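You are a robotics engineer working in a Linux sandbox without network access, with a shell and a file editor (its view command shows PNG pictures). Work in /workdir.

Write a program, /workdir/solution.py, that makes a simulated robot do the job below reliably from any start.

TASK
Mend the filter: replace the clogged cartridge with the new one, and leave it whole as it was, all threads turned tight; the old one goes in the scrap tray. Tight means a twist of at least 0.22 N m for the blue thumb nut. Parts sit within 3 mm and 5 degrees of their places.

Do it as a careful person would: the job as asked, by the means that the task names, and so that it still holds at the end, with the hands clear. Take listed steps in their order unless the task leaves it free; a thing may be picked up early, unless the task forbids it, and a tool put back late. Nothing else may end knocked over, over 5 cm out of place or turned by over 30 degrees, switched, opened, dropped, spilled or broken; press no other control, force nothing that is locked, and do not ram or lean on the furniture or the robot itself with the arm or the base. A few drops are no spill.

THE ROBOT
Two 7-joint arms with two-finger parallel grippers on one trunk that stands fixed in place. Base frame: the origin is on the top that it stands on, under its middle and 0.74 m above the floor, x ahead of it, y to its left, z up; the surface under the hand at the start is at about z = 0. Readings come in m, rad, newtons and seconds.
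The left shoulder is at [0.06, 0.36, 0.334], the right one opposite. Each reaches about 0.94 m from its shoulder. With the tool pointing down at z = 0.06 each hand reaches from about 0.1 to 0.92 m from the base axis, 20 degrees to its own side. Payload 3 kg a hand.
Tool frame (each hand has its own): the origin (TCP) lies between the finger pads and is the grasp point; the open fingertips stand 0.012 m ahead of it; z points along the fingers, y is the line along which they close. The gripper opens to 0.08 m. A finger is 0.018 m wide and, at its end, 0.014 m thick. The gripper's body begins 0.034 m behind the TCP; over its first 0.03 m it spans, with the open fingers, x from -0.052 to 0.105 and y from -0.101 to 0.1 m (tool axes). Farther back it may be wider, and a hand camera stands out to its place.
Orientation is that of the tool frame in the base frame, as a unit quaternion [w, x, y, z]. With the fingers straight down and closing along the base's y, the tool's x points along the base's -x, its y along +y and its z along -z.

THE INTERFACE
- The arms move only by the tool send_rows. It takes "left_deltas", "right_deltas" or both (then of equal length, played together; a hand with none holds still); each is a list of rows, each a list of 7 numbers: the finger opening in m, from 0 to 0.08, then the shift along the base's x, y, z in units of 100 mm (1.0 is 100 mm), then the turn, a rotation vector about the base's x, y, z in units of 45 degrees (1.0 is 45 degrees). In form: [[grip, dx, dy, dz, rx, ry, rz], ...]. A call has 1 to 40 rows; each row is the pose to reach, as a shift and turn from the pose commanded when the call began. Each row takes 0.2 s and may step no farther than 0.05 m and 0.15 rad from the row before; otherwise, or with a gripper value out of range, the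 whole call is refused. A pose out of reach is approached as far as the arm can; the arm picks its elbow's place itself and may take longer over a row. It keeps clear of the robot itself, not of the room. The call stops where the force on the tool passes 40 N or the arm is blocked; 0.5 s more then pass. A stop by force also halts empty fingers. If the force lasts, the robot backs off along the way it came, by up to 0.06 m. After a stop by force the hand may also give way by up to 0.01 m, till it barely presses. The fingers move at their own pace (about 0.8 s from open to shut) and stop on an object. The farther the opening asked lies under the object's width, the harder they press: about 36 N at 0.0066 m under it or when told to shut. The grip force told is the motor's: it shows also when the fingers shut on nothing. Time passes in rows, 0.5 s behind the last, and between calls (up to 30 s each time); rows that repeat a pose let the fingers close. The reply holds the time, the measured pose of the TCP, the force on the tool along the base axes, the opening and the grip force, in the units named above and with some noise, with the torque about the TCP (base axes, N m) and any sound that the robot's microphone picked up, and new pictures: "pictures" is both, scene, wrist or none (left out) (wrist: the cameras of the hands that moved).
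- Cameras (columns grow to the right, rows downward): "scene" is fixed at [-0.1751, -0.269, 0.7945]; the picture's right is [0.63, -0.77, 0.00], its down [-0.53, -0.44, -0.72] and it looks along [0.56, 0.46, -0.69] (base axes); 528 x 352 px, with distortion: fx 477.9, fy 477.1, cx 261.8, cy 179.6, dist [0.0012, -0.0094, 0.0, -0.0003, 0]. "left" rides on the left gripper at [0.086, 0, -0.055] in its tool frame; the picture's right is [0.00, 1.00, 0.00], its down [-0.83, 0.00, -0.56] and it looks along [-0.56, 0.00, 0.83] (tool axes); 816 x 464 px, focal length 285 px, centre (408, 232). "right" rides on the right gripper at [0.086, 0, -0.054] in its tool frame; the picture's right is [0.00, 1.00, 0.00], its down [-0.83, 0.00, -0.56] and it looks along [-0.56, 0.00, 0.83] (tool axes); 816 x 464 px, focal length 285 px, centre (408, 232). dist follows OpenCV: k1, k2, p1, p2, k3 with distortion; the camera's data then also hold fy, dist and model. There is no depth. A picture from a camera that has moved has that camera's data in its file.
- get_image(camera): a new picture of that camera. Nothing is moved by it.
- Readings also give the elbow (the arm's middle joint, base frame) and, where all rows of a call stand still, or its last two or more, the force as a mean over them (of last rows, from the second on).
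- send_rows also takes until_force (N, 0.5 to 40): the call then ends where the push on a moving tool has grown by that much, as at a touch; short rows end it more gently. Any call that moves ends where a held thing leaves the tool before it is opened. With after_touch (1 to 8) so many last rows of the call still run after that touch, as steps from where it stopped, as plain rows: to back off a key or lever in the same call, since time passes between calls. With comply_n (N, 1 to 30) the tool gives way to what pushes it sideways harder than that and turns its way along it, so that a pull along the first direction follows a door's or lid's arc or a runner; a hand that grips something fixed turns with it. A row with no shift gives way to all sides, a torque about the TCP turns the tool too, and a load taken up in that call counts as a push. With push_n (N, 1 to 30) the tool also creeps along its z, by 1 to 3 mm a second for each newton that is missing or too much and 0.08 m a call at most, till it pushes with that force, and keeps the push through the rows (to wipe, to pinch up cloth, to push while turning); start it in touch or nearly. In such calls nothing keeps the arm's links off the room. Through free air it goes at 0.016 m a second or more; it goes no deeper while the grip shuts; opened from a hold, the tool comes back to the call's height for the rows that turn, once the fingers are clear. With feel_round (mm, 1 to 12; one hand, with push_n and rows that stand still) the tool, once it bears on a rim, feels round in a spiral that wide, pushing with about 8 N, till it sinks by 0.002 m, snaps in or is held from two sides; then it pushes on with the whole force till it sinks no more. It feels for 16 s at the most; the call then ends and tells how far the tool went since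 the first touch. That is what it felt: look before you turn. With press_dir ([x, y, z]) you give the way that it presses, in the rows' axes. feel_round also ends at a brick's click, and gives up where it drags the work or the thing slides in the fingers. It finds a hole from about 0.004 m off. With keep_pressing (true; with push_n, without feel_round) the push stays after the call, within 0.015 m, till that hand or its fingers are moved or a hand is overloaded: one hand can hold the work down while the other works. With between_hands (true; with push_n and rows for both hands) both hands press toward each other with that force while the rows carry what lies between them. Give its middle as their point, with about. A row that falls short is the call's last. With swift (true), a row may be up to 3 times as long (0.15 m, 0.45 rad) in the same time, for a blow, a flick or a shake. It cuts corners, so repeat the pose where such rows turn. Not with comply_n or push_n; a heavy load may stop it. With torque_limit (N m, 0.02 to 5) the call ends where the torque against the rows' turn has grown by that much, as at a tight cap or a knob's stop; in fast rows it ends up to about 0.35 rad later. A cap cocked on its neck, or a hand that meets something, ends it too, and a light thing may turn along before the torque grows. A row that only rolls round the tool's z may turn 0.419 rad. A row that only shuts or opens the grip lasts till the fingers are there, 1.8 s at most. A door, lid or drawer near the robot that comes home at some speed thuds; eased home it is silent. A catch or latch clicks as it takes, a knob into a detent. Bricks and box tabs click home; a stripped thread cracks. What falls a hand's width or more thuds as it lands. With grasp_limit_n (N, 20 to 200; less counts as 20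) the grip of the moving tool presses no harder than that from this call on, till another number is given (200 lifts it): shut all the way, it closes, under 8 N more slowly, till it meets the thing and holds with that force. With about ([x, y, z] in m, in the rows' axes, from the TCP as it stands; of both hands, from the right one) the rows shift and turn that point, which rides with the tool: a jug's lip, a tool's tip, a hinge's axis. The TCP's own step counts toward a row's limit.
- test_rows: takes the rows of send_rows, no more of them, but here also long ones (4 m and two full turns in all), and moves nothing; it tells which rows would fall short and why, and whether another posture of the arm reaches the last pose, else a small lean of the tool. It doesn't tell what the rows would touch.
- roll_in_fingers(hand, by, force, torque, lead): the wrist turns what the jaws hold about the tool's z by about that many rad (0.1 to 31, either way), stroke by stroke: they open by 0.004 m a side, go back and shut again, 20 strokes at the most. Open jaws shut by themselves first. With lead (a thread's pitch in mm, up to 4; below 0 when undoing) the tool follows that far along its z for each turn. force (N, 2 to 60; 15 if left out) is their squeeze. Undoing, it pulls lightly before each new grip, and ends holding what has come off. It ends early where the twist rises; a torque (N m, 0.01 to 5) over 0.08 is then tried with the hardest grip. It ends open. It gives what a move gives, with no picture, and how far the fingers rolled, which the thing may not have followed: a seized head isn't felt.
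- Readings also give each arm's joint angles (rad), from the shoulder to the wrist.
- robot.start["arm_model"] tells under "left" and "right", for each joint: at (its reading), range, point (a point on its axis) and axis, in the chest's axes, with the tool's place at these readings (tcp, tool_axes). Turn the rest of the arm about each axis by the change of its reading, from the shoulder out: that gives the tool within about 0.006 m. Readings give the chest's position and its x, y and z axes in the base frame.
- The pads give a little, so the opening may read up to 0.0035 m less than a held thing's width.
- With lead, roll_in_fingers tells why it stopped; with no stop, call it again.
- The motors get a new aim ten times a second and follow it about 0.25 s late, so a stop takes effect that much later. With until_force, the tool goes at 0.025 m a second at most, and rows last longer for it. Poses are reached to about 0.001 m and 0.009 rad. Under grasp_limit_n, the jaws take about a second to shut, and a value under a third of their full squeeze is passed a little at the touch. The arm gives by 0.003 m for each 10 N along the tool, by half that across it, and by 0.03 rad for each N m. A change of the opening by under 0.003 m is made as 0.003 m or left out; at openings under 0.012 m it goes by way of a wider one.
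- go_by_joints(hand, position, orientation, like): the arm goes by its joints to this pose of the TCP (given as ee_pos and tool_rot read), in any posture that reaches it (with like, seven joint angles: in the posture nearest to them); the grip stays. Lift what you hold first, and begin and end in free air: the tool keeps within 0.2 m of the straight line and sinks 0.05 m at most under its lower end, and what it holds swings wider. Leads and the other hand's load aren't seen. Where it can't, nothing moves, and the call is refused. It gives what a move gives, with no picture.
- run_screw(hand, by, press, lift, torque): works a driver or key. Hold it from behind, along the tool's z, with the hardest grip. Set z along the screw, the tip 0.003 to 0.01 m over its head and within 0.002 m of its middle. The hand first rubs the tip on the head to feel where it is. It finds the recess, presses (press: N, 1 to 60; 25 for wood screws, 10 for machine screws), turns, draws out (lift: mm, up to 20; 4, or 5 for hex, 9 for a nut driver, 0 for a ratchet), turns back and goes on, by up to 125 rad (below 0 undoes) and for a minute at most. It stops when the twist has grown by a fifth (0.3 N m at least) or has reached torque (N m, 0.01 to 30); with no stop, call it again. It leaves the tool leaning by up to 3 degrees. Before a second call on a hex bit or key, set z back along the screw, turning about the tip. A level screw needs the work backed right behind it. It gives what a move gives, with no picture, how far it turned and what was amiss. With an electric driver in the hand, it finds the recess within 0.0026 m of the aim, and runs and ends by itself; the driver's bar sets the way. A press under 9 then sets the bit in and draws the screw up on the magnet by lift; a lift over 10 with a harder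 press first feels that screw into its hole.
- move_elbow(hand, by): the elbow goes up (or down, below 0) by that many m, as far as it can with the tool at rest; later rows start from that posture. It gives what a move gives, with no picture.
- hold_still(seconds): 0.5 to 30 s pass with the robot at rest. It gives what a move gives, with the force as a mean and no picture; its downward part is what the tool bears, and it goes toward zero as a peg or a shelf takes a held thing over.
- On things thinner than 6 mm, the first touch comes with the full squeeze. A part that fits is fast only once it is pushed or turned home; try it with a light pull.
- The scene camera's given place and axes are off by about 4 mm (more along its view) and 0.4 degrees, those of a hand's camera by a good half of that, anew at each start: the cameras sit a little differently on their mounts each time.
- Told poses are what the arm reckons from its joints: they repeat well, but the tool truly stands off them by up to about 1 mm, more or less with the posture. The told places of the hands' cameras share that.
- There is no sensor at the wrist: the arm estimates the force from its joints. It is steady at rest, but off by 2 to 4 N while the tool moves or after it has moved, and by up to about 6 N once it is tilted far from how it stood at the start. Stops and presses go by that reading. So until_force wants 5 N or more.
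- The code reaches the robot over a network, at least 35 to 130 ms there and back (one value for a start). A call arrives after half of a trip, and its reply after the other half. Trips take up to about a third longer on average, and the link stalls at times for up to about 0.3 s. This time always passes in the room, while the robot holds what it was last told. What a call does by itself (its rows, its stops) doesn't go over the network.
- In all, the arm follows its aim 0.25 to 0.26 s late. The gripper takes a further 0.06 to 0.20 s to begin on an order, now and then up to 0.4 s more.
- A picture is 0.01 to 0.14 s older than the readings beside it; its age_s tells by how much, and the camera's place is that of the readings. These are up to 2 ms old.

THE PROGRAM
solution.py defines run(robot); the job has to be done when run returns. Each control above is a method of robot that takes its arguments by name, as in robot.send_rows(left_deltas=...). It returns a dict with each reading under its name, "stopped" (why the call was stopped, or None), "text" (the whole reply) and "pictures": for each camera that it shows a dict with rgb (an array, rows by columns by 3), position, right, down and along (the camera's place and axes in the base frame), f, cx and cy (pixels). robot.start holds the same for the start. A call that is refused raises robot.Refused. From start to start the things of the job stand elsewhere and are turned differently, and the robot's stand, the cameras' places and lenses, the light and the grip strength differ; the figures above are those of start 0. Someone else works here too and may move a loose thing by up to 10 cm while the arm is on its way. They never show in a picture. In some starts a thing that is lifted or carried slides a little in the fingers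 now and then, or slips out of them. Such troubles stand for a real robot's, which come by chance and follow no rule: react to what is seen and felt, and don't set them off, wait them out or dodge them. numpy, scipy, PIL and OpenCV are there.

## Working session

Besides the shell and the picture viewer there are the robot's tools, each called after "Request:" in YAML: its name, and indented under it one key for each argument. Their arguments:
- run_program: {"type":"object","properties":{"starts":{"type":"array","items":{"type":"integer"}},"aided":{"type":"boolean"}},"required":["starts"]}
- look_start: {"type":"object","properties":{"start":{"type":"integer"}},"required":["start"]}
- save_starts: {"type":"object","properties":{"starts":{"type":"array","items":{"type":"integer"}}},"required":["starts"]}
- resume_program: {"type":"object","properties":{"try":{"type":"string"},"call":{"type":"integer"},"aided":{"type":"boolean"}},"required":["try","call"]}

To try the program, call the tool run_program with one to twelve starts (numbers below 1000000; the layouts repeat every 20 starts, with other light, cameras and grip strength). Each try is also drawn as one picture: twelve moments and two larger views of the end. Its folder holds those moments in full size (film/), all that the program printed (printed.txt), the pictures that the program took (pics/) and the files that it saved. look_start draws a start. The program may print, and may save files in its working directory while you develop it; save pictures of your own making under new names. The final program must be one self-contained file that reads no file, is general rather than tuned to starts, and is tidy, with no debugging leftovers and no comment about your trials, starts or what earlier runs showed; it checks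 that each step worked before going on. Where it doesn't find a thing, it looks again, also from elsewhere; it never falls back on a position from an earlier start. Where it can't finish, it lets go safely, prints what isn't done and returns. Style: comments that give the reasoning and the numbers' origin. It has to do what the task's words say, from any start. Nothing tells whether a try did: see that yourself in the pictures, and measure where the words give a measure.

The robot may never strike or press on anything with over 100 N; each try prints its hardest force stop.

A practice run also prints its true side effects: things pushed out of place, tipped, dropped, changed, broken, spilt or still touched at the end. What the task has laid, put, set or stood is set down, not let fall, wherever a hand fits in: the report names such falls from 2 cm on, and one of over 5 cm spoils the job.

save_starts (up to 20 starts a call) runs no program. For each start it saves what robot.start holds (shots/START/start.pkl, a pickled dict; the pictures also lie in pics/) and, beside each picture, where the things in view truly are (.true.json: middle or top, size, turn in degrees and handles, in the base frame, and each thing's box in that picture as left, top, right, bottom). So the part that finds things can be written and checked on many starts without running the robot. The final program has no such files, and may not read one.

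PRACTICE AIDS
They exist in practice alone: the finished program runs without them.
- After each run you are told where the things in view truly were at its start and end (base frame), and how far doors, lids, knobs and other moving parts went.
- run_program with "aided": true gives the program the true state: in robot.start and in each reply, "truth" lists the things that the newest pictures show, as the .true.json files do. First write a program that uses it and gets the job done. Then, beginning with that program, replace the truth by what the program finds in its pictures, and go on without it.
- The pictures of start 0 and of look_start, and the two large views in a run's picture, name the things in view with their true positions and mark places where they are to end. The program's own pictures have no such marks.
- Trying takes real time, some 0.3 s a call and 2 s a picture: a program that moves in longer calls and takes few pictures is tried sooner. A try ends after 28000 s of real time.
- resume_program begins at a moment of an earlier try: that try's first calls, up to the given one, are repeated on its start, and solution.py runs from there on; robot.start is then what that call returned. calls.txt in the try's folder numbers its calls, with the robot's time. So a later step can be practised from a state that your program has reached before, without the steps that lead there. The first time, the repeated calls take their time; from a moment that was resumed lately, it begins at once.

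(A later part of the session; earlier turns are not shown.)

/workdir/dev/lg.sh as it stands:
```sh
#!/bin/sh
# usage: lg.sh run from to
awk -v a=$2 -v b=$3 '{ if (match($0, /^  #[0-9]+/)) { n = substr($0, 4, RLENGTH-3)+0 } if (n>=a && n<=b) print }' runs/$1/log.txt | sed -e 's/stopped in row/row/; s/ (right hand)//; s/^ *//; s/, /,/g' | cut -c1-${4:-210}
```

```bash
cd /workdir && sh dev/lg.sh 016_start5 195 540 230 | grep -v 'jaws<\|^#[0-9]* shot [0-9]* [a-z_<]*$' | grep -v '^fit\|^best' | cut -c1-230 | sed -n 1,170p
```

```text
#196 t=343/519 r go<lower<pick<bring_within_grip p=[382.9,-279.1,69.6] F=[-0.2,1.5,2.6] Tz=0.26 w=0.063 q4=2.57 q7=0.59
#198 t=346/522 r go<lower<pick<bring_within_grip p=[382.7,-278.7,29.8] F=[-0.1,-1.1,1.5] Tz=0.25 w=0.063 q4=2.55 q7=0.64
#201 t=349/530 r go<rise<pick<bring_within_grip p=[382.8,-279.0,40.2] F=[-0.3,1.6,0.7] Tz=0.21 w=0.0397 q4=2.56 q7=0.63 || new=[0.36,-0.265,0.039] tilt 90 yaw -120.0
#202 t=351/535 r go<rise<rise_clear<pick p=[382.9,-278.6,210.6] F=[0.1,0.4,0.6] Tz=0.18 w=0.0397 q4=2.52 q7=0.18 || new=[0.36,-0.265,0.21] tilt 90 yaw -120.0
#203 t=352/538 r go<rise<rise_clear<travel p=[382.6,-278.3,255.0] F=[0.7,1.3,0.1] Tz=0.25 w=0.0397 q4=2.47 q7=0.17 || new=[0.359,-0.265,0.254] tilt 90 yaw -120.0
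#204 t=357/547 r go<travel<set_down<bring_within_grip p=[270.6,86.0,254.9] F=[3.1,0.0,-1.3] Tz=0.09 w=0.0397 q4=2.56 q7=1.54 || new=[0.271,0.086,0.228] tilt 179 yaw -75.0
#206 t=358/550 r go<travel<set_down<bring_within_grip p=[271.0,85.8,255.2] F=[3.3,-0.1,-1.3] Tz=0.11 w=0.0397 q4=2.56 q7=1.54
#207 t=365/561 r touch_down<set_down<bring_within_grip<put_on p=[271.5,85.8,136.5] F=[2.5,-0.5,-0.3] Tz=0.19 w=0.0397 q4=2.52 q7=2.05 right hand out of reach,approached as far as the arm can: row 25 (row 25: the arm would meet the
#208 t=366/563 r touch_down<set_down<bring_within_grip<put_on p=[271.5,85.7,136.5] F=[2.4,-0.5,-0.4] Tz=0.19 w=0.0397 q4=2.52 q7=2.05 right hand out of reach,approached as far as the arm can: row 2 (row 2: the arm would meet the r
PRINT Setback: the new cartridge did not come to rest where it should.
#209 t=368/567 r go<rise<rise_clear<travel p=[271.1,85.3,324.2] F=[0.7,0.4,-2.2] Tz=-0.11 w=0.0397 q4=2.52 q7=1.53 || new=[0.272,0.086,0.298] tilt 179 yaw -75.0
PRINT Setback: the arm fell short.
#210 t=370/571 r go<travel<set_down<take_stock p=[329.2,-63.6,255.3] F=[-0.6,1.8,0.0] Tz=0.19 w=0.0397 q4=2.65 q7=0.67 || new=[0.308,-0.063,0.238] tilt 127 yaw -81.0
#211 t=375/580 r go<travel<set_down<take_stock p=[329.2,-63.6,254.7] F=[1.0,0.1,0.0] Tz=0.13 w=0.0397 q4=2.65 q7=-1.30 || new=[0.34,-0.082,0.238] tilt 127 yaw 39.0
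#212 t=377/585 r go<travel<set_down<take_stock p=[384.3,-217.4,255.0] F=[-0.8,1.5,0.7] Tz=0.09 w=0.0397 q4=2.61 q7=-2.38 || new=[0.384,-0.217,0.228] tilt 179 yaw 45.0
#214 t=378/588 r go<travel<set_down<take_stock p=[384.2,-217.2,255.0] F=[-0.7,1.6,0.9] Tz=0.08 w=0.0397 q4=2.61 q7=-2.38
#215 t=386/600 r touch_down<set_down<take_stock p=[384.4,-216.4,86.7] F=[-0.6,0.8,1.7] Tz=0.09 w=0.0397 q4=2.55 q7=-2.91 || new=[0.384,-0.216,0.06] tilt 179 yaw 45.0
#216 t=388/604 r touch_down<set_down<take_stock p=[384.2,-217.1,75.2] F=[-0.4,0.5,3.1] Tz=0.05 w=0.0397 q4=2.54 q7=-2.94 row 8: the force on the tool changed by as much as was asked || new=[0.384,-0.217,0.048] tilt 179 yaw 45.0
#218 t=391/608 r go<rise<rise_clear<travel p=[384.2,-217.2,251.6] F=[1.0,1.3,0.4] Tz=0.08 w=0.0626 q4=2.62 q7=-2.38
#219 t=393/609 r go<travel<look_at<look_over p=[427.0,-198.0,252.1] F=[0.4,0.6,0.5] Tz=0.15 w=0.0796 q4=2.64 q7=-1.61
#220 t=397/613 r go<travel<look_at<look_over p=[426.0,-198.7,251.7] F=[1.1,-0.7,0.0] Tz=0.15 w=0.0796 q4=2.66 q7=0.37
#221 t=398/613 r go<travel<look_at<look_over p=[384.1,-216.8,251.4] F=[0.7,0.9,0.3] Tz=0.08 w=0.0796 q4=2.79 q7=0.36
#223 t=401/616 r go<travel<look_at<take_stock p=[373.2,19.2,259.9] F=[0.7,0.2,0.4] Tz=0.03 w=0.0796 q4=2.36 q7=0.84
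#225 t=403/618 r go<travel<look_at<take_stock p=[373.2,198.9,259.5] F=[0.5,-1.2,0.0] Tz=0.13 w=0.0796 q4=1.79 q7=1.19
#227 t=406/622 r go<travel<look_at<look_over p=[336.9,-167.8,209.6] F=[0.7,1.2,0.1] Tz=0.21 w=0.0796 q4=2.88 q7=0.48
#229 t=407/624 r go<travel<look_at<look_over p=[448.6,-134.1,209.9] F=[0.4,0.3,1.6] Tz=0.17 w=0.0796 q4=2.54 q7=0.49
#231 t=410/626 r go<travel<look_at<look_over p=[268.2,-94.0,209.3] F=[2.3,1.4,1.5] Tz=0.19 w=0.0796 q4=2.88 q7=0.72
#233 t=412/629 r go<travel<look_at<look_over p=[369.7,199.1,209.2] F=[-0.2,-0.5,0.8] Tz=0.11 w=0.0796 q4=1.84 q7=1.23
#235 t=415/632 r go<travel<look_at<look_over p=[384.4,-216.9,209.5] F=[0.3,0.9,0.5] Tz=0.11 w=0.0796 q4=2.83 q7=0.33
#237 t=418/635 r go<travel<look_at<pick p=[384.6,-217.0,209.5] F=[1.3,0.3,0.2] Tz=0.1 w=0.0796 q4=2.83 q7=1.29
#239 t=420/637 r go<travel<pick<put_on p=[385.0,-217.4,204.4] F=[-0.2,1.1,1.2] Tz=0.03 w=0.0796 q4=2.69 q7=0.72
#241 t=425/641 r go<lower<pick<put_on p=[384.1,-217.1,126.1] F=[0.6,0.4,1.1] Tz=0.08 w=0.0626 q4=2.69 q7=0.54
#243 t=427/643 r go<lower<pick<put_on p=[384.7,-217.3,86.2] F=[0.4,1.4,1.1] Tz=0.17 w=0.0626 q4=2.67 q7=0.44
#246 t=430/651 r go<rise<pick<put_on p=[384.4,-217.0,96.1] F=[0.5,0.3,0.4] Tz=0.14 w=0.0391 q4=2.68 q7=0.47 || new=[0.384,-0.217,0.058] tilt 180 yaw 45.0
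#247 t=431/653 r go<rise<rise_clear<pick p=[384.3,-217.6,184.2] F=[1.1,1.5,0.5] Tz=0.27 w=0.005 q4=2.70 q7=0.67 row 5: the held thing left the tool || new=[0.38,-0.213,0.048] tilt 180 yaw 44.0
PRINT Setback: the fingers are empty.
#249 t=433/655 r go<rise<rise_clear<travel p=[383.9,-217.8,204.7] F=[0.0,0.9,-0.7] Tz=0.05 w=0.017 q4=2.70 q7=0.72
#250 t=435/656 r go<travel<look_at<take_stock p=[378.7,-99.6,260.3] F=[1.0,-0.1,-0.3] Tz=0.14 w=0.08 q4=2.60 q7=1.56
#251 t=437/658 r go<travel<look_at<take_stock p=[379.0,-99.6,260.3] F=[2.2,0.2,-0.6] Tz=-0.08 w=0.08 q4=2.61 q7=0.57
#252 t=439/660 r go<travel<look_at<take_stock p=[372.7,18.9,260.1] F=[1.0,-0.2,0.7] Tz=-0.02 w=0.08 q4=2.36 q7=0.84
#254 t=441/662 r go<travel<look_at<take_stock p=[372.8,199.0,259.3] F=[1.4,0.3,0.9] Tz=0.14 w=0.08 q4=1.79 q7=1.21
#256 t=444/665 r go<travel<look_at<look_over p=[336.7,-168.1,209.5] F=[0.2,1.6,0.7] Tz=0.23 w=0.08 q4=2.88 q7=0.46
#258 t=446/667 r go<travel<look_at<look_over p=[448.6,-134.8,210.0] F=[-0.7,1.2,-0.1] Tz=0.21 w=0.08 q4=2.54 q7=0.49
#260 t=448/670 r go<travel<look_at<look_over p=[267.6,-95.0,209.7] F=[1.6,1.1,1.1] Tz=0.09 w=0.08 q4=2.88 q7=0.68
#262 t=450/673 r go<travel<look_at<look_over p=[369.6,198.3,209.5] F=[2.2,-0.6,-0.2] Tz=0.18 w=0.08 q4=1.84 q7=1.25
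#264 t=453/676 r go<travel<look_at<lookouts p=[384.5,-217.7,260.3] F=[1.6,1.0,-0.3] Tz=0.12 w=0.08 q4=2.77 q7=0.29
#266 t=457/681 r go<travel<look_at<confirm p=[379.9,-213.0,210.1] F=[0.2,1.0,2.7] Tz=-0.03 w=0.08 q4=2.83 q7=0.65
#268 t=460/684 r go<travel<look_at<confirm p=[379.8,-213.2,210.0] F=[1.4,1.3,0.0] Tz=0.22 w=0.08 q4=2.84 q7=-0.91
#270 t=465/689 r go<travel<look_at<pick p=[379.7,-213.5,209.7] F=[-0.3,0.2,0.2] Tz=0.16 w=0.08 q4=2.83 q7=1.27
#272 t=468/691 r go<travel<pick<put_on p=[380.1,-214.0,204.7] F=[0.2,0.9,2.2] Tz=0.14 w=0.08 q4=2.71 q7=0.72
#274 t=472/695 r go<lower<pick<put_on p=[379.9,-213.3,126.3] F=[-0.9,1.6,2.2] Tz=0.12 w=0.063 q4=2.70 q7=0.55
#276 t=474/698 r go<lower<pick<put_on p=[380.1,-213.6,86.2] F=[-0.3,0.0,2.2] Tz=0.13 w=0.063 q4=2.68 q7=0.45
#279 t=477/705 r go<rise<pick<put_on p=[379.4,-213.7,95.9] F=[-1.0,1.0,0.4] Tz=-0.03 w=0.0391 q4=2.69 q7=0.47 || new=[0.379,-0.213,0.057] tilt 180 yaw 45.0
#280 t=480/710 r go<rise<rise_clear<pick p=[379.4,-213.6,266.4] F=[-0.5,0.5,-1.1] Tz=-0.14 w=0.0391 q4=2.66 q7=0.83 || new=[0.379,-0.213,0.228] tilt 180 yaw 45.0
#281 t=482/715 r go<travel<thread_on<put_on p=[376.3,-97.0,266.4] F=[0.9,1.3,0.3] Tz=0.08 w=0.0391 q4=2.59 q7=1.51 || new=[0.388,-0.117,0.236] tilt 143 yaw 42.0
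#282 t=484/720 r go<travel<thread_on<put_on p=[376.6,-97.3,266.0] F=[0.0,1.1,0.6] Tz=-0.04 w=0.0391 q4=2.60 q7=0.54 || new=[0.399,-0.097,0.235] tilt 143 yaw 102.0
#283 t=486/724 r go<travel<thread_on<put_on p=[373.5,18.2,266.2] F=[-0.6,0.5,2.5] Tz=0.1 w=0.0391 q4=1.99 q7=0.63 || new=[0.373,0.018,0.228] tilt 180 yaw 104.0
#285 t=487/726 r go<thread_on<put_on p=[374.2,18.8,263.5] F=[-0.4,1.1,2.0] Tz=0.19 w=0.0391 q4=1.99 q7=0.63 || new=[0.374,0.019,0.225] tilt 180 yaw 105.0
#286 t=491/734 r go<lower<lower_exactly<thread_on p=[374.3,18.2,171.9] F=[-1.5,-0.3,3.1] Tz=0.37 w=0.0391 q4=2.06 q7=0.60 || new=[0.374,0.018,0.134] tilt 180 yaw 105.0
#287 t=492/735 r go<lower_exactly<thread_on<put_on p=[374.1,18.0,167.6] F=[-0.7,0.2,1.6] Tz=0.37 w=0.0391 q4=2.06 q7=0.60 || new=[0.374,0.018,0.129] tilt 180 yaw 105.0
#288 t=494/737 r go<lower_exactly<thread_on<put_on p=[374.1,18.1,164.7] F=[-0.3,0.5,1.5] Tz=0.41 w=0.0391 q4=2.06 q7=0.60 || new=[0.374,0.018,0.126] tilt 180 yaw 105.0
#289 t=498/745 r sink<thread_on<put_on p=[374.3,19.1,136.5] F=[-0.2,-1.0,2.2] Tz=0.29 w=0.0391 q4=2.06 q7=0.59 row 21: the force on the tool changed by as much as was asked || new=[0.374,0.019,0.098] tilt 180 yaw 105.0
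#291 t=501/748 r go<rise<rise_clear<travel p=[374.5,18.5,204.0] F=[-0.8,0.3,-1.1] Tz=0.15 w=0.063 q4=2.04 q7=0.61
#292 t=503/750 r go<travel<look_at<inspect p=[373.9,18.6,214.8] F=[1.2,1.3,-0.2] Tz=0.16 w=0.08 q4=2.40 q7=0.89
#294 t=505/753 r go<travel<look_at<pick p=[267.4,-94.1,209.4] F=[0.8,1.7,1.1] Tz=0.08 w=0.08 q4=2.88 q7=-0.05
#296 t=506/754 r go<travel<pick<put_on p=[267.8,-93.8,201.1] F=[-0.4,1.1,0.7] Tz=0.18 w=0.08 q4=2.88 q7=-0.04
#298 t=513/760 r go<lower<pick<put_on p=[267.8,-93.7,62.4] F=[-0.1,0.3,1.7] Tz=0.21 w=0.0601 q4=2.89 q7=0.31
#300 t=516/762 r go<lower<pick<put_on p=[267.3,-94.2,22.5] F=[-0.1,-0.2,1.9] Tz=0.06 w=0.0601 q4=2.84 q7=0.50
#303 t=518/768 r go<rise<pick<put_on p=[267.6,-94.6,32.0] F=[-0.3,0.8,0.7] Tz=-0.07 w=0.0367 q4=2.85 q7=0.47 || plate=[0.268,-0.094,0.024] tilt 0 yaw -98.0
#304 t=521/772 r go<rise<rise_clear<pick p=[266.8,-94.2,202.6] F=[2.7,-0.6,-0.6] Tz=0.03 w=0.0367 q4=2.88 q7=-0.09 || plate=[0.267,-0.094,0.195] tilt 0 yaw -98.0
#305 t=523/776 r go<travel<thread_on<put_on p=[374.5,18.7,202.5] F=[-0.2,0.1,1.2] Tz=0.11 w=0.0367 q4=2.40 q7=0.90 || plate=[0.375,0.019,0.195] tilt 0 yaw -143.0
#307 t=524/778 r go<thread_on<put_on p=[373.5,19.4,199.1] F=[0.4,1.5,0.8] Tz=0.17 w=0.0367 q4=2.40 q7=0.91 || plate=[0.374,0.019,0.192] tilt 0 yaw -143.0
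#308 t=525/779 r go<lower<lower_exactly<thread_on p=[373.6,19.2,197.6] F=[0.9,1.2,1.1] Tz=0.18 w=0.0367 q4=2.40 q7=0.91 || plate=[0.374,0.019,0.19] tilt 0 yaw -143.0
#309 t=526/781 r go<lower_exactly<thread_on<put_on p=[373.5,18.9,194.4] F=[1.4,0.5,2.2] Tz=0.2 w=0.0367 q4=2.41 q7=0.90 || plate=[0.374,0.019,0.187] tilt 0 yaw -143.0
#310 t=527/783 r go<lower_exactly<thread_on<put_on p=[372.9,18.7,189.4] F=[1.2,0.2,1.6] Tz=0.19 w=0.0367 q4=2.41 q7=0.91 || plate=[0.373,0.019,0.182] tilt 0 yaw -143.0
#311 t=531/790 r sink<thread_on<put_on p=[373.3,19.3,167.4] F=[0.1,0.6,0.6] Tz=0.2 w=0.0367 q4=2.42 q7=0.95 row 18: the force on the tool changed by as much as was asked || plate=[0.374,0.019,0.16] tilt 0 yaw -143.0
#313 t=535/801 r feel<thread_on<put_on p=[373.6,18.6,150.6] F=[0.5,-0.3,1.3] Tz=0.1 w=0.0367 q4=2.42 q7=1.00 the right tool went since the first touch: [0.0001,-0.0003,-0.0169] row 3: it sank and bears again,or is held from two si
#314 t=536/804 r sink<feel<thread_on<put_on p=[373.6,18.7,150.6] F=[0.0,-1.1,1.1] Tz=0.1 w=0.0367 q4=2.42 q7=1.00 row 3: the force on the tool changed by as much as was asked
#316 t=539/806 r go<rise<rise_clear<travel p=[373.6,18.8,201.3] F=[0.7,0.7,-0.6] Tz=-0.01 w=0.0598 q4=2.40 q7=0.91
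#317 t=540/807 r go<travel<look_at<inspect p=[373.1,18.7,214.8] F=[0.4,1.4,1.0] Tz=0.18 w=0.0798 q4=2.40 q7=0.88
#319 t=542/809 r go<travel<look_at<pick p=[447.5,-134.7,210.4] F=[0.2,1.4,-0.2] Tz=0.13 w=0.0798 q4=2.55 q7=0.47
#321 t=543/811 r go<travel<pick<put_on p=[447.8,-134.1,201.1] F=[1.0,-0.5,1.3] Tz=0.07 w=0.0798 q4=2.55 q7=0.48
#323 t=547/814 r go<lower<pick<put_on p=[447.7,-134.6,135.8] F=[-0.2,0.9,2.1] Tz=0.12 w=0.0798 q4=2.57 q7=0.57
#325 t=549/817 r go<lower<pick<put_on p=[447.7,-134.5,96.5] F=[-1.2,1.0,1.1] Tz=0.26 w=0.0798 q4=2.57 q7=0.66
#328 t=552/825 r go<rise<pick<put_on p=[447.7,-134.6,105.9] F=[0.9,-0.2,-0.1] Tz=0.0 w=0.0567 q4=2.57 q7=0.64 || dome=[0.448,-0.135,0.067] tilt 0 yaw -147.0
#329 t=553/829 r go<rise<rise_clear<pick p=[447.2,-134.6,174.9] F=[1.4,2.4,-0.3] Tz=0.16 w=0.0053 q4=2.57 q7=0.50 row 4: the held thing left the tool || dome=[0.448,-0.134,0.059] tilt 4 yaw -147.0
PRINT Setback: the fingers are empty.
#331 t=555/831 r go<rise<rise_clear<travel p=[446.8,-134.6,201.6] F=[0.6,0.5,-0.7] Tz=-0.05 w=0.017 q4=2.55 q7=0.47
#332 t=557/833 r go<travel<look_at<take_stock p=[373.0,18.6,259.9] F=[-0.2,-0.4,-0.3] Tz=0.0 w=0.08 q4=2.36 q7=0.83
#334 t=559/835 r go<travel<look_at<take_stock p=[373.0,198.2,259.5] F=[0.2,0.4,0.2] Tz=-0.02 w=0.08 q4=1.79 q7=1.23
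#336 t=562/838 r go<travel<look_at<look_over p=[337.0,-167.9,209.5] F=[2.0,0.8,1.7] Tz=-0.05 w=0.08 q4=2.88 q7=0.43
#338 t=565/841 r go<travel<look_at<look_over p=[369.2,198.4,209.7] F=[0.4,1.0,1.2] Tz=0.01 w=0.08 q4=1.84 q7=1.28
#340 t=568/844 r go<travel<look_at<lookouts p=[446.2,-135.0,260.0] F=[0.8,0.9,0.0] Tz=0.16 w=0.08 q4=2.50 q7=0.43
#342 t=571/848 r go<travel<look_at<confirm p=[446.7,-140.9,209.9] F=[0.5,0.9,2.0] Tz=0.1 w=0.08 q4=2.55 q7=0.73
#344 t=574/852 r go<travel<look_at<confirm p=[447.0,-141.0,209.8] F=[0.9,1.8,0.6] Tz=-0.04 w=0.08 q4=2.55 q7=-0.94
#346 t=578/855 r go<travel<look_at<pick p=[446.5,-141.4,209.5] F=[1.3,0.0,0.5] Tz=0.1 w=0.08 q4=2.55 q7=0.46
#348 t=579/857 r go<travel<pick<bring_within_grip p=[445.5,-141.5,200.9] F=[1.3,1.1,2.2] Tz=0.01 w=0.08 q4=2.56 q7=0.47
#350 t=583/860 r go<lower<pick<bring_within_grip p=[446.1,-141.4,135.5] F=[0.1,0.0,2.2] Tz=0.19 w=0.08 q4=2.59 q7=0.56
#352 t=586/863 r go<lower<pick<bring_within_grip p=[445.5,-141.2,95.9] F=[1.2,0.9,1.1] Tz=0.1 w=0.08 q4=2.58 q7=0.65
#355 t=588/871 r go<rise<pick<bring_within_grip p=[445.4,-141.2,105.6] F=[0.8,-1.1,-2.5] Tz=-0.03 w=0.0575 q4=2.58 q7=0.63 || dome=[0.447,-0.141,0.067] tilt 0 yaw -157.0
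#356 t=591/876 r go<rise<rise_clear<pick p=[444.8,-140.8,276.0] F=[1.5,-0.1,-2.4] Tz=0.08 w=0.0575 q4=2.49 q7=0.40 || dome=[0.446,-0.141,0.238] tilt 0 yaw -157.0
#357 t=592/879 r go<travel<turn_over<bring_within_grip p=[379.4,-0.4,329.5] F=[1.6,-0.8,-0.5] Tz=0.24 w=0.0573 q4=2.29 q7=0.71 || dome=[0.381,0.0,0.29] tilt 0 yaw -153.0
#359 t=596/885 r go<turn_over<bring_within_grip<put_on p=[380.2,0.2,330.2] F=[0.6,0.4,0.1] Tz=0.0 w=0.0573 q4=2.70 q7=-0.99 || dome=[0.381,0.04,0.33] tilt 90 yaw -180.0
#360 t=599/889 l go<turn_over<bring_within_grip<put_on p=[440.3,359.6,330.0] F=[0.7,1.3,0.8] Tz=0.22 w=0.08 q4=2.59 q7=0.05
#361 t=603/895 l go<turn_over<bring_within_grip<put_on p=[381.6,161.1,329.3] F=[4.4,2.3,-1.9] Tz=-0.56 w=0.08 q4=2.84 q7=0.64
#362 t=607/900 l go<turn_over<bring_within_grip<put_on p=[381.5,81.2,329.8] F=[3.4,2.8,-2.2] Tz=-0.55 w=0.08 q4=2.81 q7=0.62
#365 t=611/907 r go<helper_sets_down<turn_over<bring_within_grip p=[379.8,-100.3,329.5] F=[-0.3,2.2,1.0] Tz=0.05 w=0.08 q4=2.82 q7=-0.94
#366 t=615/911 r go<helper_sets_down<turn_over<bring_within_grip p=[399.5,-299.8,320.2] F=[0.3,1.4,0.9] Tz=0.05 w=0.08 q4=2.69 q7=-0.00
#367 t=619/917 l go<helper_sets_down<turn_over<bring_within_grip p=[381.1,80.9,329.4] F=[1.2,0.5,1.0] Tz=0.18 w=0.0578 q4=2.46 q7=0.60 || dome=[0.381,0.081,0.289] tilt 180 yaw 63.0
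#368 t=621/921 l go<travel<helper_sets_down<turn_over p=[279.4,-95.2,275.3] F=[-0.5,2.3,0.2] Tz=0.23 w=0.0578 q4=2.29 q7=1.08 || dome=[0.28,-0.095,0.235] tilt 180 yaw 63.0
#369 t=629/931 l touch_down<helper_sets_down<turn_over<bring_within_grip p=[280.0,-94.8,107.2] F=[0.2,0.5,2.4] Tz=0.17 w=0.0578 q4=2.37 q7=1.35 || dome=[0.281,-0.095,0.066] tilt 180 yaw 63.0
#370 t=631/935 l touch_down<helper_sets_down<turn_over<bring_within_grip p=[280.0,-95.4,98.4] F=[0.3,1.1,2.4] Tz=0.34 w=0.0578 q4=2.37 q7=1.37 row 8 (left hand): the force on the tool changed by as much as was asked || dome=[0.281
#372 t=634/939 l go<rise<park_helper<helper_sets_down p=[279.1,-94.5,320.6] F=[0.7,-0.3,-0.2] Tz=0.14 w=0.0798 q4=2.23 q7=1.05
#373 t=638/942 l go<park_helper<helper_sets_down<turn_over p=[439.7,360.5,319.9] F=[1.0,-1.0,0.6] Tz=0.28 w=0.0798 q4=2.61 q7=0.05
#374 t=640/944 l go<park_helper<helper_sets_down<turn_over p=[359.9,680.2,319.7] F=[0.1,-0.6,0.2] Tz=0.19 w=0.0798 q4=2.43 q7=-0.60
#375 t=642/945 r go<travel<look_at<lookouts p=[278.6,-95.4,260.2] F=[1.4,0.3,0.5] Tz=0.01 w=0.08 q4=2.77 q7=0.46
#377 t=645/949 r go<travel<look_at<confirm p=[282.0,-95.4,209.9] F=[1.3,1.6,0.0] Tz=0.26 w=0.08 q4=2.83 q7=0.40
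#379 t=649/953 r go<travel<look_at<confirm p=[282.3,-95.3,209.7] F=[1.7,-0.1,0.2] Tz=0.13 w=0.08 q4=2.85 q7=-1.12
#381 t=653/957 r go<travel<look_at<pick p=[280.5,-95.6,209.7] F=[2.0,-0.2,0.6] Tz=0.22 w=0.08 q4=2.84 q7=0.24
#383 t=654/958 r go<travel<pick<bring_within_grip p=[280.1,-95.0,200.9] F=[2.2,0.6,2.1] Tz=0.34 w=0.08 q4=2.84 q7=0.24
#385 t=658/962 r go<lower<pick<bring_within_grip p=[279.8,-95.0,136.5] F=[1.8,0.6,1.5] Tz=0.24 w=0.08 q4=2.88 q7=0.29
#387 t=660/964 r go<lower<pick<bring_within_grip p=[280.3,-94.9,96.6] F=[0.8,0.6,0.8] Tz=0.05 w=0.08 q4=2.89 q7=0.53
#390 t=663/972 r go<rise<pick<bring_within_grip p=[280.0,-95.0,106.2] F=[1.4,0.5,-1.2] Tz=-0.1 w=0.058 q4=2.89 q7=0.42 || dome=[0.28,-0.095,0.067] tilt 180 yaw 63.0
#391 t=666/975 r go<rise<rise_clear<pick p=[279.8,-95.9,276.6] F=[1.0,0.2,-0.2] Tz=0.04 w=0.058 q4=2.75 q7=0.23 || dome=[0.28,-0.096,0.238] tilt 180 yaw 63.0
#392 t=667/978 r go<travel<turn_over<bring_within_grip p=[379.9,-0.1,330.2] F=[0.1,0.8,-0.1] Tz=0.04 w=0.058 q4=2.28 q7=0.63 || dome=[0.38,0.0,0.291] tilt 180 yaw 48.0
#394 t=671/985 r go<turn_over<bring_within_grip<put_on p=[380.3,-0.2,330.2] F=[1.7,-0.3,0.5] Tz=0.16 w=0.058 q4=2.71 q7=-0.96 || dome=[0.38,0.039,0.33] tilt 90 yaw 1.0
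#395 t=674/989 l go<turn_over<bring_within_grip<put_on p=[440.8,359.5,330.2] F=[0.2,1.6,0.3] Tz=0.04 w=0.0798 q4=2.59 q7=0.05
#396 t=678/996 l go<turn_over<bring_within_grip<put_on p=[380.7,155.9,329.7] F=[4.9,2.9,-2.2] Tz=-0.53 w=0.0798 q4=2.84 q7=0.64
#397 t=682/1001 l go<turn_over<bring_within_grip<put_on p=[380.8,75.7,329.8] F=[4.6,3.4,-2.6] Tz=-0.84 w=0.0798 q4=2.81 q7=0.62
#400 t=686/1007 r go<helper_sets_down<turn_over<bring_within_grip p=[379.2,-100.3,329.8] F=[1.8,1.9,0.3] Tz=0.48 w=0.0798 q4=2.83 q7=-0.93
#401 t=689/1011 r go<helper_sets_down<turn_over<bring_within_grip p=[400.0,-299.9,319.9] F=[1.0,1.1,0.4] Tz=0.1 w=0.0798 q4=2.69 q7=-0.11
#402 t=694/1017 l go<helper_sets_down<turn_over<bring_within_grip p=[380.2,76.4,330.2] F=[-0.1,1.0,0.1] Tz=0.33 w=0.058 q4=2.45 q7=0.61 || dome=[0.381,0.077,0.293] tilt 1 yaw -138.0
#403 t=696/1021 l go<travel<helper_sets_down<turn_over p=[279.2,-95.2,275.7] F=[1.4,0.9,1.7] Tz=0.31 w=0.058 q4=2.29 q7=1.08 || dome=[0.28,-0.095,0.238] tilt 0 yaw -138.0
#404 t=704/1031 l touch_down<helper_sets_down<turn_over<bring_within_grip p=[279.8,-95.0,106.8] F=[1.3,0.8,1.9] Tz=0.3 w=0.058 q4=2.37 q7=1.36 || dome=[0.281,-0.095,0.07] tilt 0 yaw -138.0
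#405 t=706/1037 l touch_down<helper_sets_down<turn_over<bring_within_grip p=[279.8,-95.3,94.7] F=[0.2,-0.4,2.2] Tz=0.22 w=0.058 q4=2.37 q7=1.38 row 9 (left hand): the force on the tool changed by as much as was asked || dome=[0.28
#407 t=709/1040 l go<rise<park_helper<helper_sets_down p=[279.3,-94.9,320.5] F=[0.2,0.0,-0.1] Tz=0.24 w=0.0798 q4=2.23 q7=1.05
#408 t=712/1043 l go<park_helper<helper_sets_down<turn_over p=[440.6,360.2,319.4] F=[0.0,0.0,0.7] Tz=0.24 w=0.0798 q4=2.61 q7=0.05
#409 t=715/1045 l go<park_helper<helper_sets_down<turn_over p=[359.8,680.2,319.9] F=[1.3,-0.9,2.1] Tz=0.03 w=0.0798 q4=2.44 q7=-0.61
#410 t=717/1046 r go<travel<look_at<lookouts p=[278.8,-94.8,259.8] F=[0.8,-1.0,0.4] Tz=0.13 w=0.0798 q4=2.76 q7=0.35
#412 t=720/1050 r go<travel<look_at<confirm p=[279.0,-95.1,210.2] F=[0.1,1.0,0.5] Tz=0.16 w=0.0798 q4=2.82 q7=0.26
#414 t=724/1054 r go<travel<look_at<confirm p=[279.4,-94.9,209.7] F=[0.9,0.8,1.7] Tz=0.03 w=0.0798 q4=2.85 q7=-1.23
#416 t=727/1057 r go<travel<look_at<pick p=[280.4,-94.4,209.7] F=[0.9,-0.2,1.1] Tz=0.03 w=0.0798 q4=2.82 q7=0.11
#418 t=728/1059 r go<travel<pick<bring_within_grip p=[278.9,-93.9,201.0] F=[0.9,0.0,2.6] Tz=0.1 w=0.0798 q4=2.82 q7=0.10
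#420 t=732/1062 r go<lower<pick<bring_within_grip p=[279.1,-94.0,135.4] F=[1.3,1.0,1.1] Tz=0.19 w=0.0798 q4=2.86 q7=0.13
#422 t=735/1064 r go<lower<pick<bring_within_grip p=[279.0,-94.1,96.0] F=[0.0,0.5,2.3] Tz=0.28 w=0.0798 q4=2.87 q7=0.26
#425 t=738/1070 r go<rise<pick<bring_within_grip p=[279.3,-93.7,106.2] F=[0.9,-0.9,-0.3] Tz=0.16 w=0.0573 q4=2.87 q7=0.21 || dome=[0.281,-0.093,0.068] tilt 0 yaw -137.0
#426 t=740/1074 r go<rise<rise_clear<pick p=[278.2,-94.5,276.5] F=[1.2,0.0,-0.6] Tz=-0.01 w=0.0573 q4=2.74 q7=0.12 || dome=[0.28,-0.094,0.238] tilt 0 yaw -137.0
#427 t=742/1076 r go<travel<turn_over<bring_within_grip p=[380.0,0.4,330.0] F=[0.6,-0.1,-0.3] Tz=-0.01 w=0.0573 q4=2.27 q7=0.50 || dome=[0.382,0.0,0.292] tilt 0 yaw -152.0
#429 t=746/1082 r go<turn_over<bring_within_grip<put_on p=[379.7,0.6,329.8] F=[1.4,0.4,-0.3] Tz=0.24 w=0.0573 q4=2.71 q7=-0.96 || dome=[0.381,0.039,0.33] tilt 90 yaw -180.0
#430 t=749/1086 l go<turn_over<bring_within_grip<put_on p=[440.5,359.9,330.4] F=[0.0,2.2,1.7] Tz=0.11 w=0.0798 q4=2.59 q7=0.05
#431 t=753/1091 l go<turn_over<bring_within_grip<put_on p=[381.3,161.2,329.6] F=[3.6,3.0,-2.9] Tz=-0.53 w=0.0798 q4=2.84 q7=0.64
#432 t=757/1095 l go<turn_over<bring_within_grip<put_on p=[380.7,80.6,329.7] F=[3.8,3.6,-2.3] Tz=-0.47 w=0.0798 q4=2.81 q7=0.62
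#435 t=762/1101 r go<helper_sets_down<turn_over<bring_within_grip p=[379.5,-99.6,329.8] F=[1.1,0.8,0.3] Tz=0.2 w=0.08 q4=2.83 q7=-0.93
#436 t=765/1104 r go<helper_sets_down<turn_over<bring_within_grip p=[399.9,-300.2,320.0] F=[1.1,2.7,-0.3] Tz=0.01 w=0.08 q4=2.68 q7=-0.20
#437 t=770/1109 l go<helper_sets_down<turn_over<bring_within_grip p=[381.0,80.1,330.4] F=[0.6,1.1,-0.6] Tz=0.07 w=0.0578 q4=2.46 q7=0.60 || dome=[0.382,0.08,0.289] tilt 180 yaw 62.0
#438 t=772/1113 l go<travel<helper_sets_down<turn_over p=[279.5,-94.9,276.4] F=[0.9,0.8,-0.2] Tz=0.28 w=0.0578 q4=2.29 q7=1.08 || dome=[0.28,-0.095,0.235] tilt 180 yaw 62.0
#439 t=780/1122 l touch_down<helper_sets_down<turn_over<bring_within_grip p=[279.9,-94.9,107.5] F=[0.1,-0.3,2.2] Tz=0.37 w=0.0578 q4=2.37 q7=1.36 || dome=[0.281,-0.094,0.066] tilt 180 yaw 62.0
#440 t=782/1126 l touch_down<helper_sets_down<turn_over<bring_within_grip p=[279.6,-95.1,99.1] F=[-0.1,-0.5,1.9] Tz=0.3 w=0.0578 q4=2.37 q7=1.37 row 7 (left hand): the force on the tool changed by as much as was asked || dome=[0.2
#442 t=784/1129 l go<rise<park_helper<helper_sets_down p=[279.6,-94.7,320.2] F=[0.7,0.4,-0.3] Tz=0.22 w=0.0798 q4=2.23 q7=1.04
#443 t=788/1131 l go<park_helper<helper_sets_down<turn_over p=[440.3,360.1,319.6] F=[-0.2,-0.5,1.8] Tz=0.24 w=0.0798 q4=2.61 q7=0.04
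#444 t=790/1133 l go<park_helper<helper_sets_down<turn_over p=[360.9,680.3,320.2] F=[1.5,-0.5,0.0] Tz=0.31 w=0.0798 q4=2.43 q7=-0.61
#445 t=793/1135 r go<travel<look_at<lookouts p=[279.0,-94.9,260.2] F=[0.3,-0.5,1.5] Tz=0.05 w=0.08 q4=2.74 q7=0.26
#447 t=796/1139 r go<travel<look_at<confirm p=[279.9,-94.4,210.1] F=[1.3,-0.3,0.3] Tz=0.18 w=0.08 q4=2.79 q7=0.17
#449 t=800/1142 r go<travel<look_at<confirm p=[280.5,-93.6,210.3] F=[0.6,-1.0,0.4] Tz=0.06 w=0.08 q4=2.83 q7=-1.33
#451 t=803/1145 r go<travel<look_at<pick p=[280.8,-94.4,210.0] F=[0.5,-0.1,0.2] Tz=0.06 w=0.08 q4=2.80 q7=0.01
#453 t=804/1146 r go<travel<pick<bring_within_grip p=[280.1,-94.8,200.9] F=[1.9,0.6,1.9] Tz=0.15 w=0.08 q4=2.81 q7=0.00
#455 t=808/1149 r go<lower<pick<bring_within_grip p=[280.4,-94.2,135.7] F=[1.5,-0.1,1.9] Tz=0.28 w=0.08 q4=2.83 q7=-0.03
#457 t=811/1151 r go<lower<pick<bring_within_grip p=[280.7,-94.4,96.4] F=[0.5,1.1,2.6] Tz=0.22 w=0.08 q4=2.81 q7=-0.07
#460 t=814/1158 r go<rise<pick<bring_within_grip p=[280.2,-94.6,106.2] F=[0.9,0.2,0.6] Tz=0.07 w=0.058 q4=2.82 q7=-0.05 || dome=[0.28,-0.094,0.067] tilt 180 yaw 62.0
#461 t=816/1161 r go<rise<rise_clear<pick p=[279.9,-94.8,276.4] F=[0.1,0.8,-1.0] Tz=-0.01 w=0.058 q4=2.72 q7=0.04 || dome=[0.28,-0.095,0.238] tilt 180 yaw 62.0
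```

```bash
cd /workdir && grep -n 'PRINT' runs/016_start5/log.txt runs/016_start9/log.txt runs/016_start35/log.txt | cut -c1-220 | head -60; cat dev/vt.py dev/common.py
```

```text
runs/016_start5/log.txt:198:PRINT Setback: the fingers are empty.
runs/016_start5/log.txt:276:PRINT Setback: the new cartridge did not come to rest where it should.
runs/016_start5/log.txt:278:PRINT Setback: the arm fell short.
runs/016_start5/log.txt:331:PRINT Setback: the fingers are empty.
runs/016_start5/log.txt:446:PRINT Setback: the fingers are empty.
runs/016_start5/log.txt:684:PRINT Setback: the arm fell short.
runs/016_start5/log.txt:686:PRINT Setback: the arm fell short.
runs/016_start5/log.txt:688:PRINT Setback: the arm fell short.
runs/016_start5/log.txt:690:PRINT Setback: the arm fell short.
runs/016_start5/log.txt:692:PRINT Setback: the arm fell short.
runs/016_start5/log.txt:694:PRINT Setback: the arm fell short.
runs/016_start5/log.txt:696:PRINT Setback: the arm fell short.
runs/016_start5/log.txt:698:PRINT Setback: the arm fell short.
runs/016_start5/log.txt:700:PRINT Setback: the arm fell short.
runs/016_start5/log.txt:702:PRINT Setback: the arm fell short.
runs/016_start5/log.txt:704:PRINT Setback: the arm fell short.
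runs/016_start5/log.txt:706:PRINT Setback: the arm fell short.
runs/016_start5/log.txt:708:PRINT Setback: the arm fell short.
runs/016_start5/log.txt:710:PRINT Setback: the arm fell short.
runs/016_start5/log.txt:712:PRINT Setback: the arm fell short.
runs/016_start5/log.txt:714:PRINT Setback: the arm fell short.
runs/016_start5/log.txt:716:PRINT Setback: the arm fell short.
runs/016_start5/log.txt:718:PRINT Setback: the arm fell short.
runs/016_start5/log.txt:720:PRINT Setback: the arm fell short.
runs/016_start5/log.txt:722:PRINT Setback: the arm fell short.
runs/016_start5/log.txt:724:PRINT Setback: the arm fell short.
runs/016_start5/log.txt:726:PRINT Setback: the arm fell short.
runs/016_start5/log.txt:728:PRINT Setback: the arm fell short.
runs/016_start5/log.txt:730:PRINT Setback: the arm fell short.
runs/016_start5/log.txt:732:PRINT Setback: the arm fell short.
runs/016_start5/log.txt:734:PRINT Setback: the arm fell short.
runs/016_start5/log.txt:736:PRINT Setback: the arm fell short.
runs/016_start5/log.txt:738:PRINT Setback: the arm fell short.
runs/016_start5/log.txt:740:PRINT Setback: the arm fell short.
runs/016_start5/log.txt:742:PRINT The left hand could not get clear: the arm fell short.
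runs/016_start5/log.txt:744:PRINT Not done: fitting the dome, fitting the thumb nut
runs/016_start9/log.txt:260:PRINT Setback: the fingers are empty.
runs/016_start9/log.txt:629:PRINT Setback: the arm fell short.
runs/016_start9/log.txt:637:PRINT Setback: the arm fell short.
runs/016_start9/log.txt:639:PRINT Setback: the arm fell short.
runs/016_start9/log.txt:641:PRINT Setback: the arm fell short.
runs/016_start9/log.txt:643:PRINT Setback: the arm fell short.
runs/016_start9/log.txt:645:PRINT Setback: the arm fell short.
runs/016_start9/log.txt:647:PRINT Setback: the arm fell short.
runs/016_start9/log.txt:649:PRINT Setback: the arm fell short.
runs/016_start9/log.txt:651:PRINT Setback: the arm fell short.
runs/016_start9/log.txt:653:PRINT Setback: the arm fell short.
runs/016_start9/log.txt:655:PRINT Setback: the arm fell short.
runs/016_start9/log.txt:657:PRINT Setback: the arm fell short.
runs/016_start9/log.txt:659:PRINT Setback: the arm fell short.
runs/016_start9/log.txt:661:PRINT Setback: the arm fell short.
runs/016_start9/log.txt:663:PRINT Setback: the arm fell short.
runs/016_start9/log.txt:665:PRINT Setback: the arm fell short.
runs/016_start9/log.txt:667:PRINT Setback: the arm fell short.
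runs/016_start9/log.txt:669:PRINT Setback: the arm fell short.
runs/016_start9/log.txt:671:PRINT Setback: the arm fell short.
runs/016_start9/log.txt:673:PRINT Setback: the arm fell short.
runs/016_start9/log.txt:675:PRINT Setback: the arm fell short.
runs/016_start9/log.txt:677:PRINT Setback: the arm fell short.
runs/016_start9/log.txt:679:PRINT Setback: the arm fell short.
import sys,time; sys.path.insert(0,'/workdir/dev')
from common import *
exec(open('/workdir/dev/p1.py').read()+open('/workdir/dev/p2.py').read()+open('/workdir/dev/p3.py').read())
PARTS=dict(nut=NUT,dome=DOME,plate=PLATE,old=OLD,new=NEW)
BYNAME={p.name:p for p in PARTS.values()}; SHORT={p.name:k for k,p in PARTS.items()}
def tool(s):
    r=s['r']; return np.array(r['right_ee_pos']),Rotation.from_quat(np.roll(r['right_tool_rot'],-1)).as_matrix()
def mkview(s,mount=None):
    j=s.get('job')
    if mount is None: mount=j['mount'] if j else np.zeros(6)
    return View(s['pic'],tool(s)[0],s['r']['right_gripper_width']+(.005 if j and j['held'] else 0),mount)
def draw(v,models,box=None,k=3):
    im=cv2.resize(v.picture['rgb'],None,fx=k,fy=k,interpolation=cv2.INTER_CUBIC); allp=[]
    for i,(P,T,W) in enumerate(models):
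        uv=v.pixels(P)[W]; allp.append(uv)
        for p in uv:
            ok=v.free[v.cells(p)]
            cv2.circle(im,tuple(int(q) for q in ((p+.5)*k-.5)*16),14,[(0,255,0),(255,0,0),(255,255,0)][i%3] if ok else (255,0,255),-1,cv2.LINE_AA,4)
    if box is None:
        a=np.vstack(allp); lo=np.maximum(a.min(0)-12,0).astype(int); hi=(a.max(0)+12).astype(int); box=(*lo,*hi)
    return im[box[1]*k:box[3]*k,box[0]*k:box[2]*k]
def place(t,off=0): 
    return np.r_[t['centre'][:2],(np.radians(t['yaw']+off)+np.pi/2)%np.pi-np.pi/2]
def allshots(pat,runs='014'):
    for f in sorted(glob.glob(f'/workdir/runs/{runs}{"" if "start" in runs else "*"}/shot_{pat}.pkl')):
        yield dict(pickle.load(open(f,'rb')),name=f.split('/')[-2]+'/'+os.path.basename(f)[5:8])
def shot(run,n):
    f=glob.glob(f'/workdir/runs/{run}/shot_{n:03d}_*.pkl')[0]; return dict(pickle.load(open(f,'rb')),name=f'{run}/{n}')
import json,pickle,numpy as np
def truth(s):
    T={}
    for c in ['scene','left','right']:
        j=json.load(open(f'/workdir/shots/{s}/pics/000_{c}.true.json'))
        for t in j['things']:
            if 'centre' in t: T[t['name']]=t
    return T
def start(s): return pickle.load(open(f'/workdir/shots/{s}/start.pkl','rb'))
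import glob,os
from PIL import Image, ImageDraw
def montage(ims,cols,out,scale=1):
    ims=[Image.fromarray(i) if isinstance(i,np.ndarray) else i for i in ims]
    w=int(max(i.size[0] for i in ims)*scale); h=int(max(i.size[1] for i in ims)*scale)
    rows=(len(ims)+cols-1)//cols
    M=Image.new('RGB',(w*cols,h*rows))
    for k,i in enumerate(ims): M.paste(i.resize((int(i.size[0]*scale),int(i.size[1]*scale)),Image.LANCZOS),((k%cols)*w,(k//cols)*h))
    M.save(out)
def shots(run,pat='*'):
    return [dict(pickle.load(open(f,'rb')),name=os.path.basename(f)) for f in sorted(glob.glob(f'/workdir/runs/{run}*/shot_{pat}.pkl'))]
def label(rgb,t):
    im=Image.fromarray(np.ascontiguousarray(rgb)); ImageDraw.Draw(im).text((3,3),t,fill=(255,255,0)); return im
def ray(pic,u,v):
    return np.array(pic['along'])+np.array(pic['right'])*(u-pic['cx'])/pic['f']+np.array(pic['down'])*(v-pic['cy'])/pic['f']
def onz(pic,u,v,z):
    d=ray(pic,u,v); p=np.array(pic['position']); return p+d*(z-p[2])/d[2]
def proj(pic,P):
    d=np.asarray(P,float)-np.array(pic['position']); w=d@np.array(pic['along'])
    return np.stack([pic['cx']+pic['f']*(d@np.array(pic['right']))/w,pic['cy']+pic['f']*(d@np.array(pic['down']))/w],-1)
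import cv2
def ortho(pic,z,x0,x1,y0,y1,res):
    xs=np.arange(x1,x0,-res); ys=np.arange(y1,y0,-res)
    X,Y=np.meshgrid(xs,ys,indexing='ij'); P=np.stack([X,Y,np.full_like(X,z)],-1)
    uv=proj(pic,P).astype(np.float32); w=(P-pic['position'])@pic['along']; uv[w<=0]=-10
    return cv2.remap(pic['rgb'],uv[...,0]-.5,uv[...,1]-.5,cv2.INTER_LINEAR)
```

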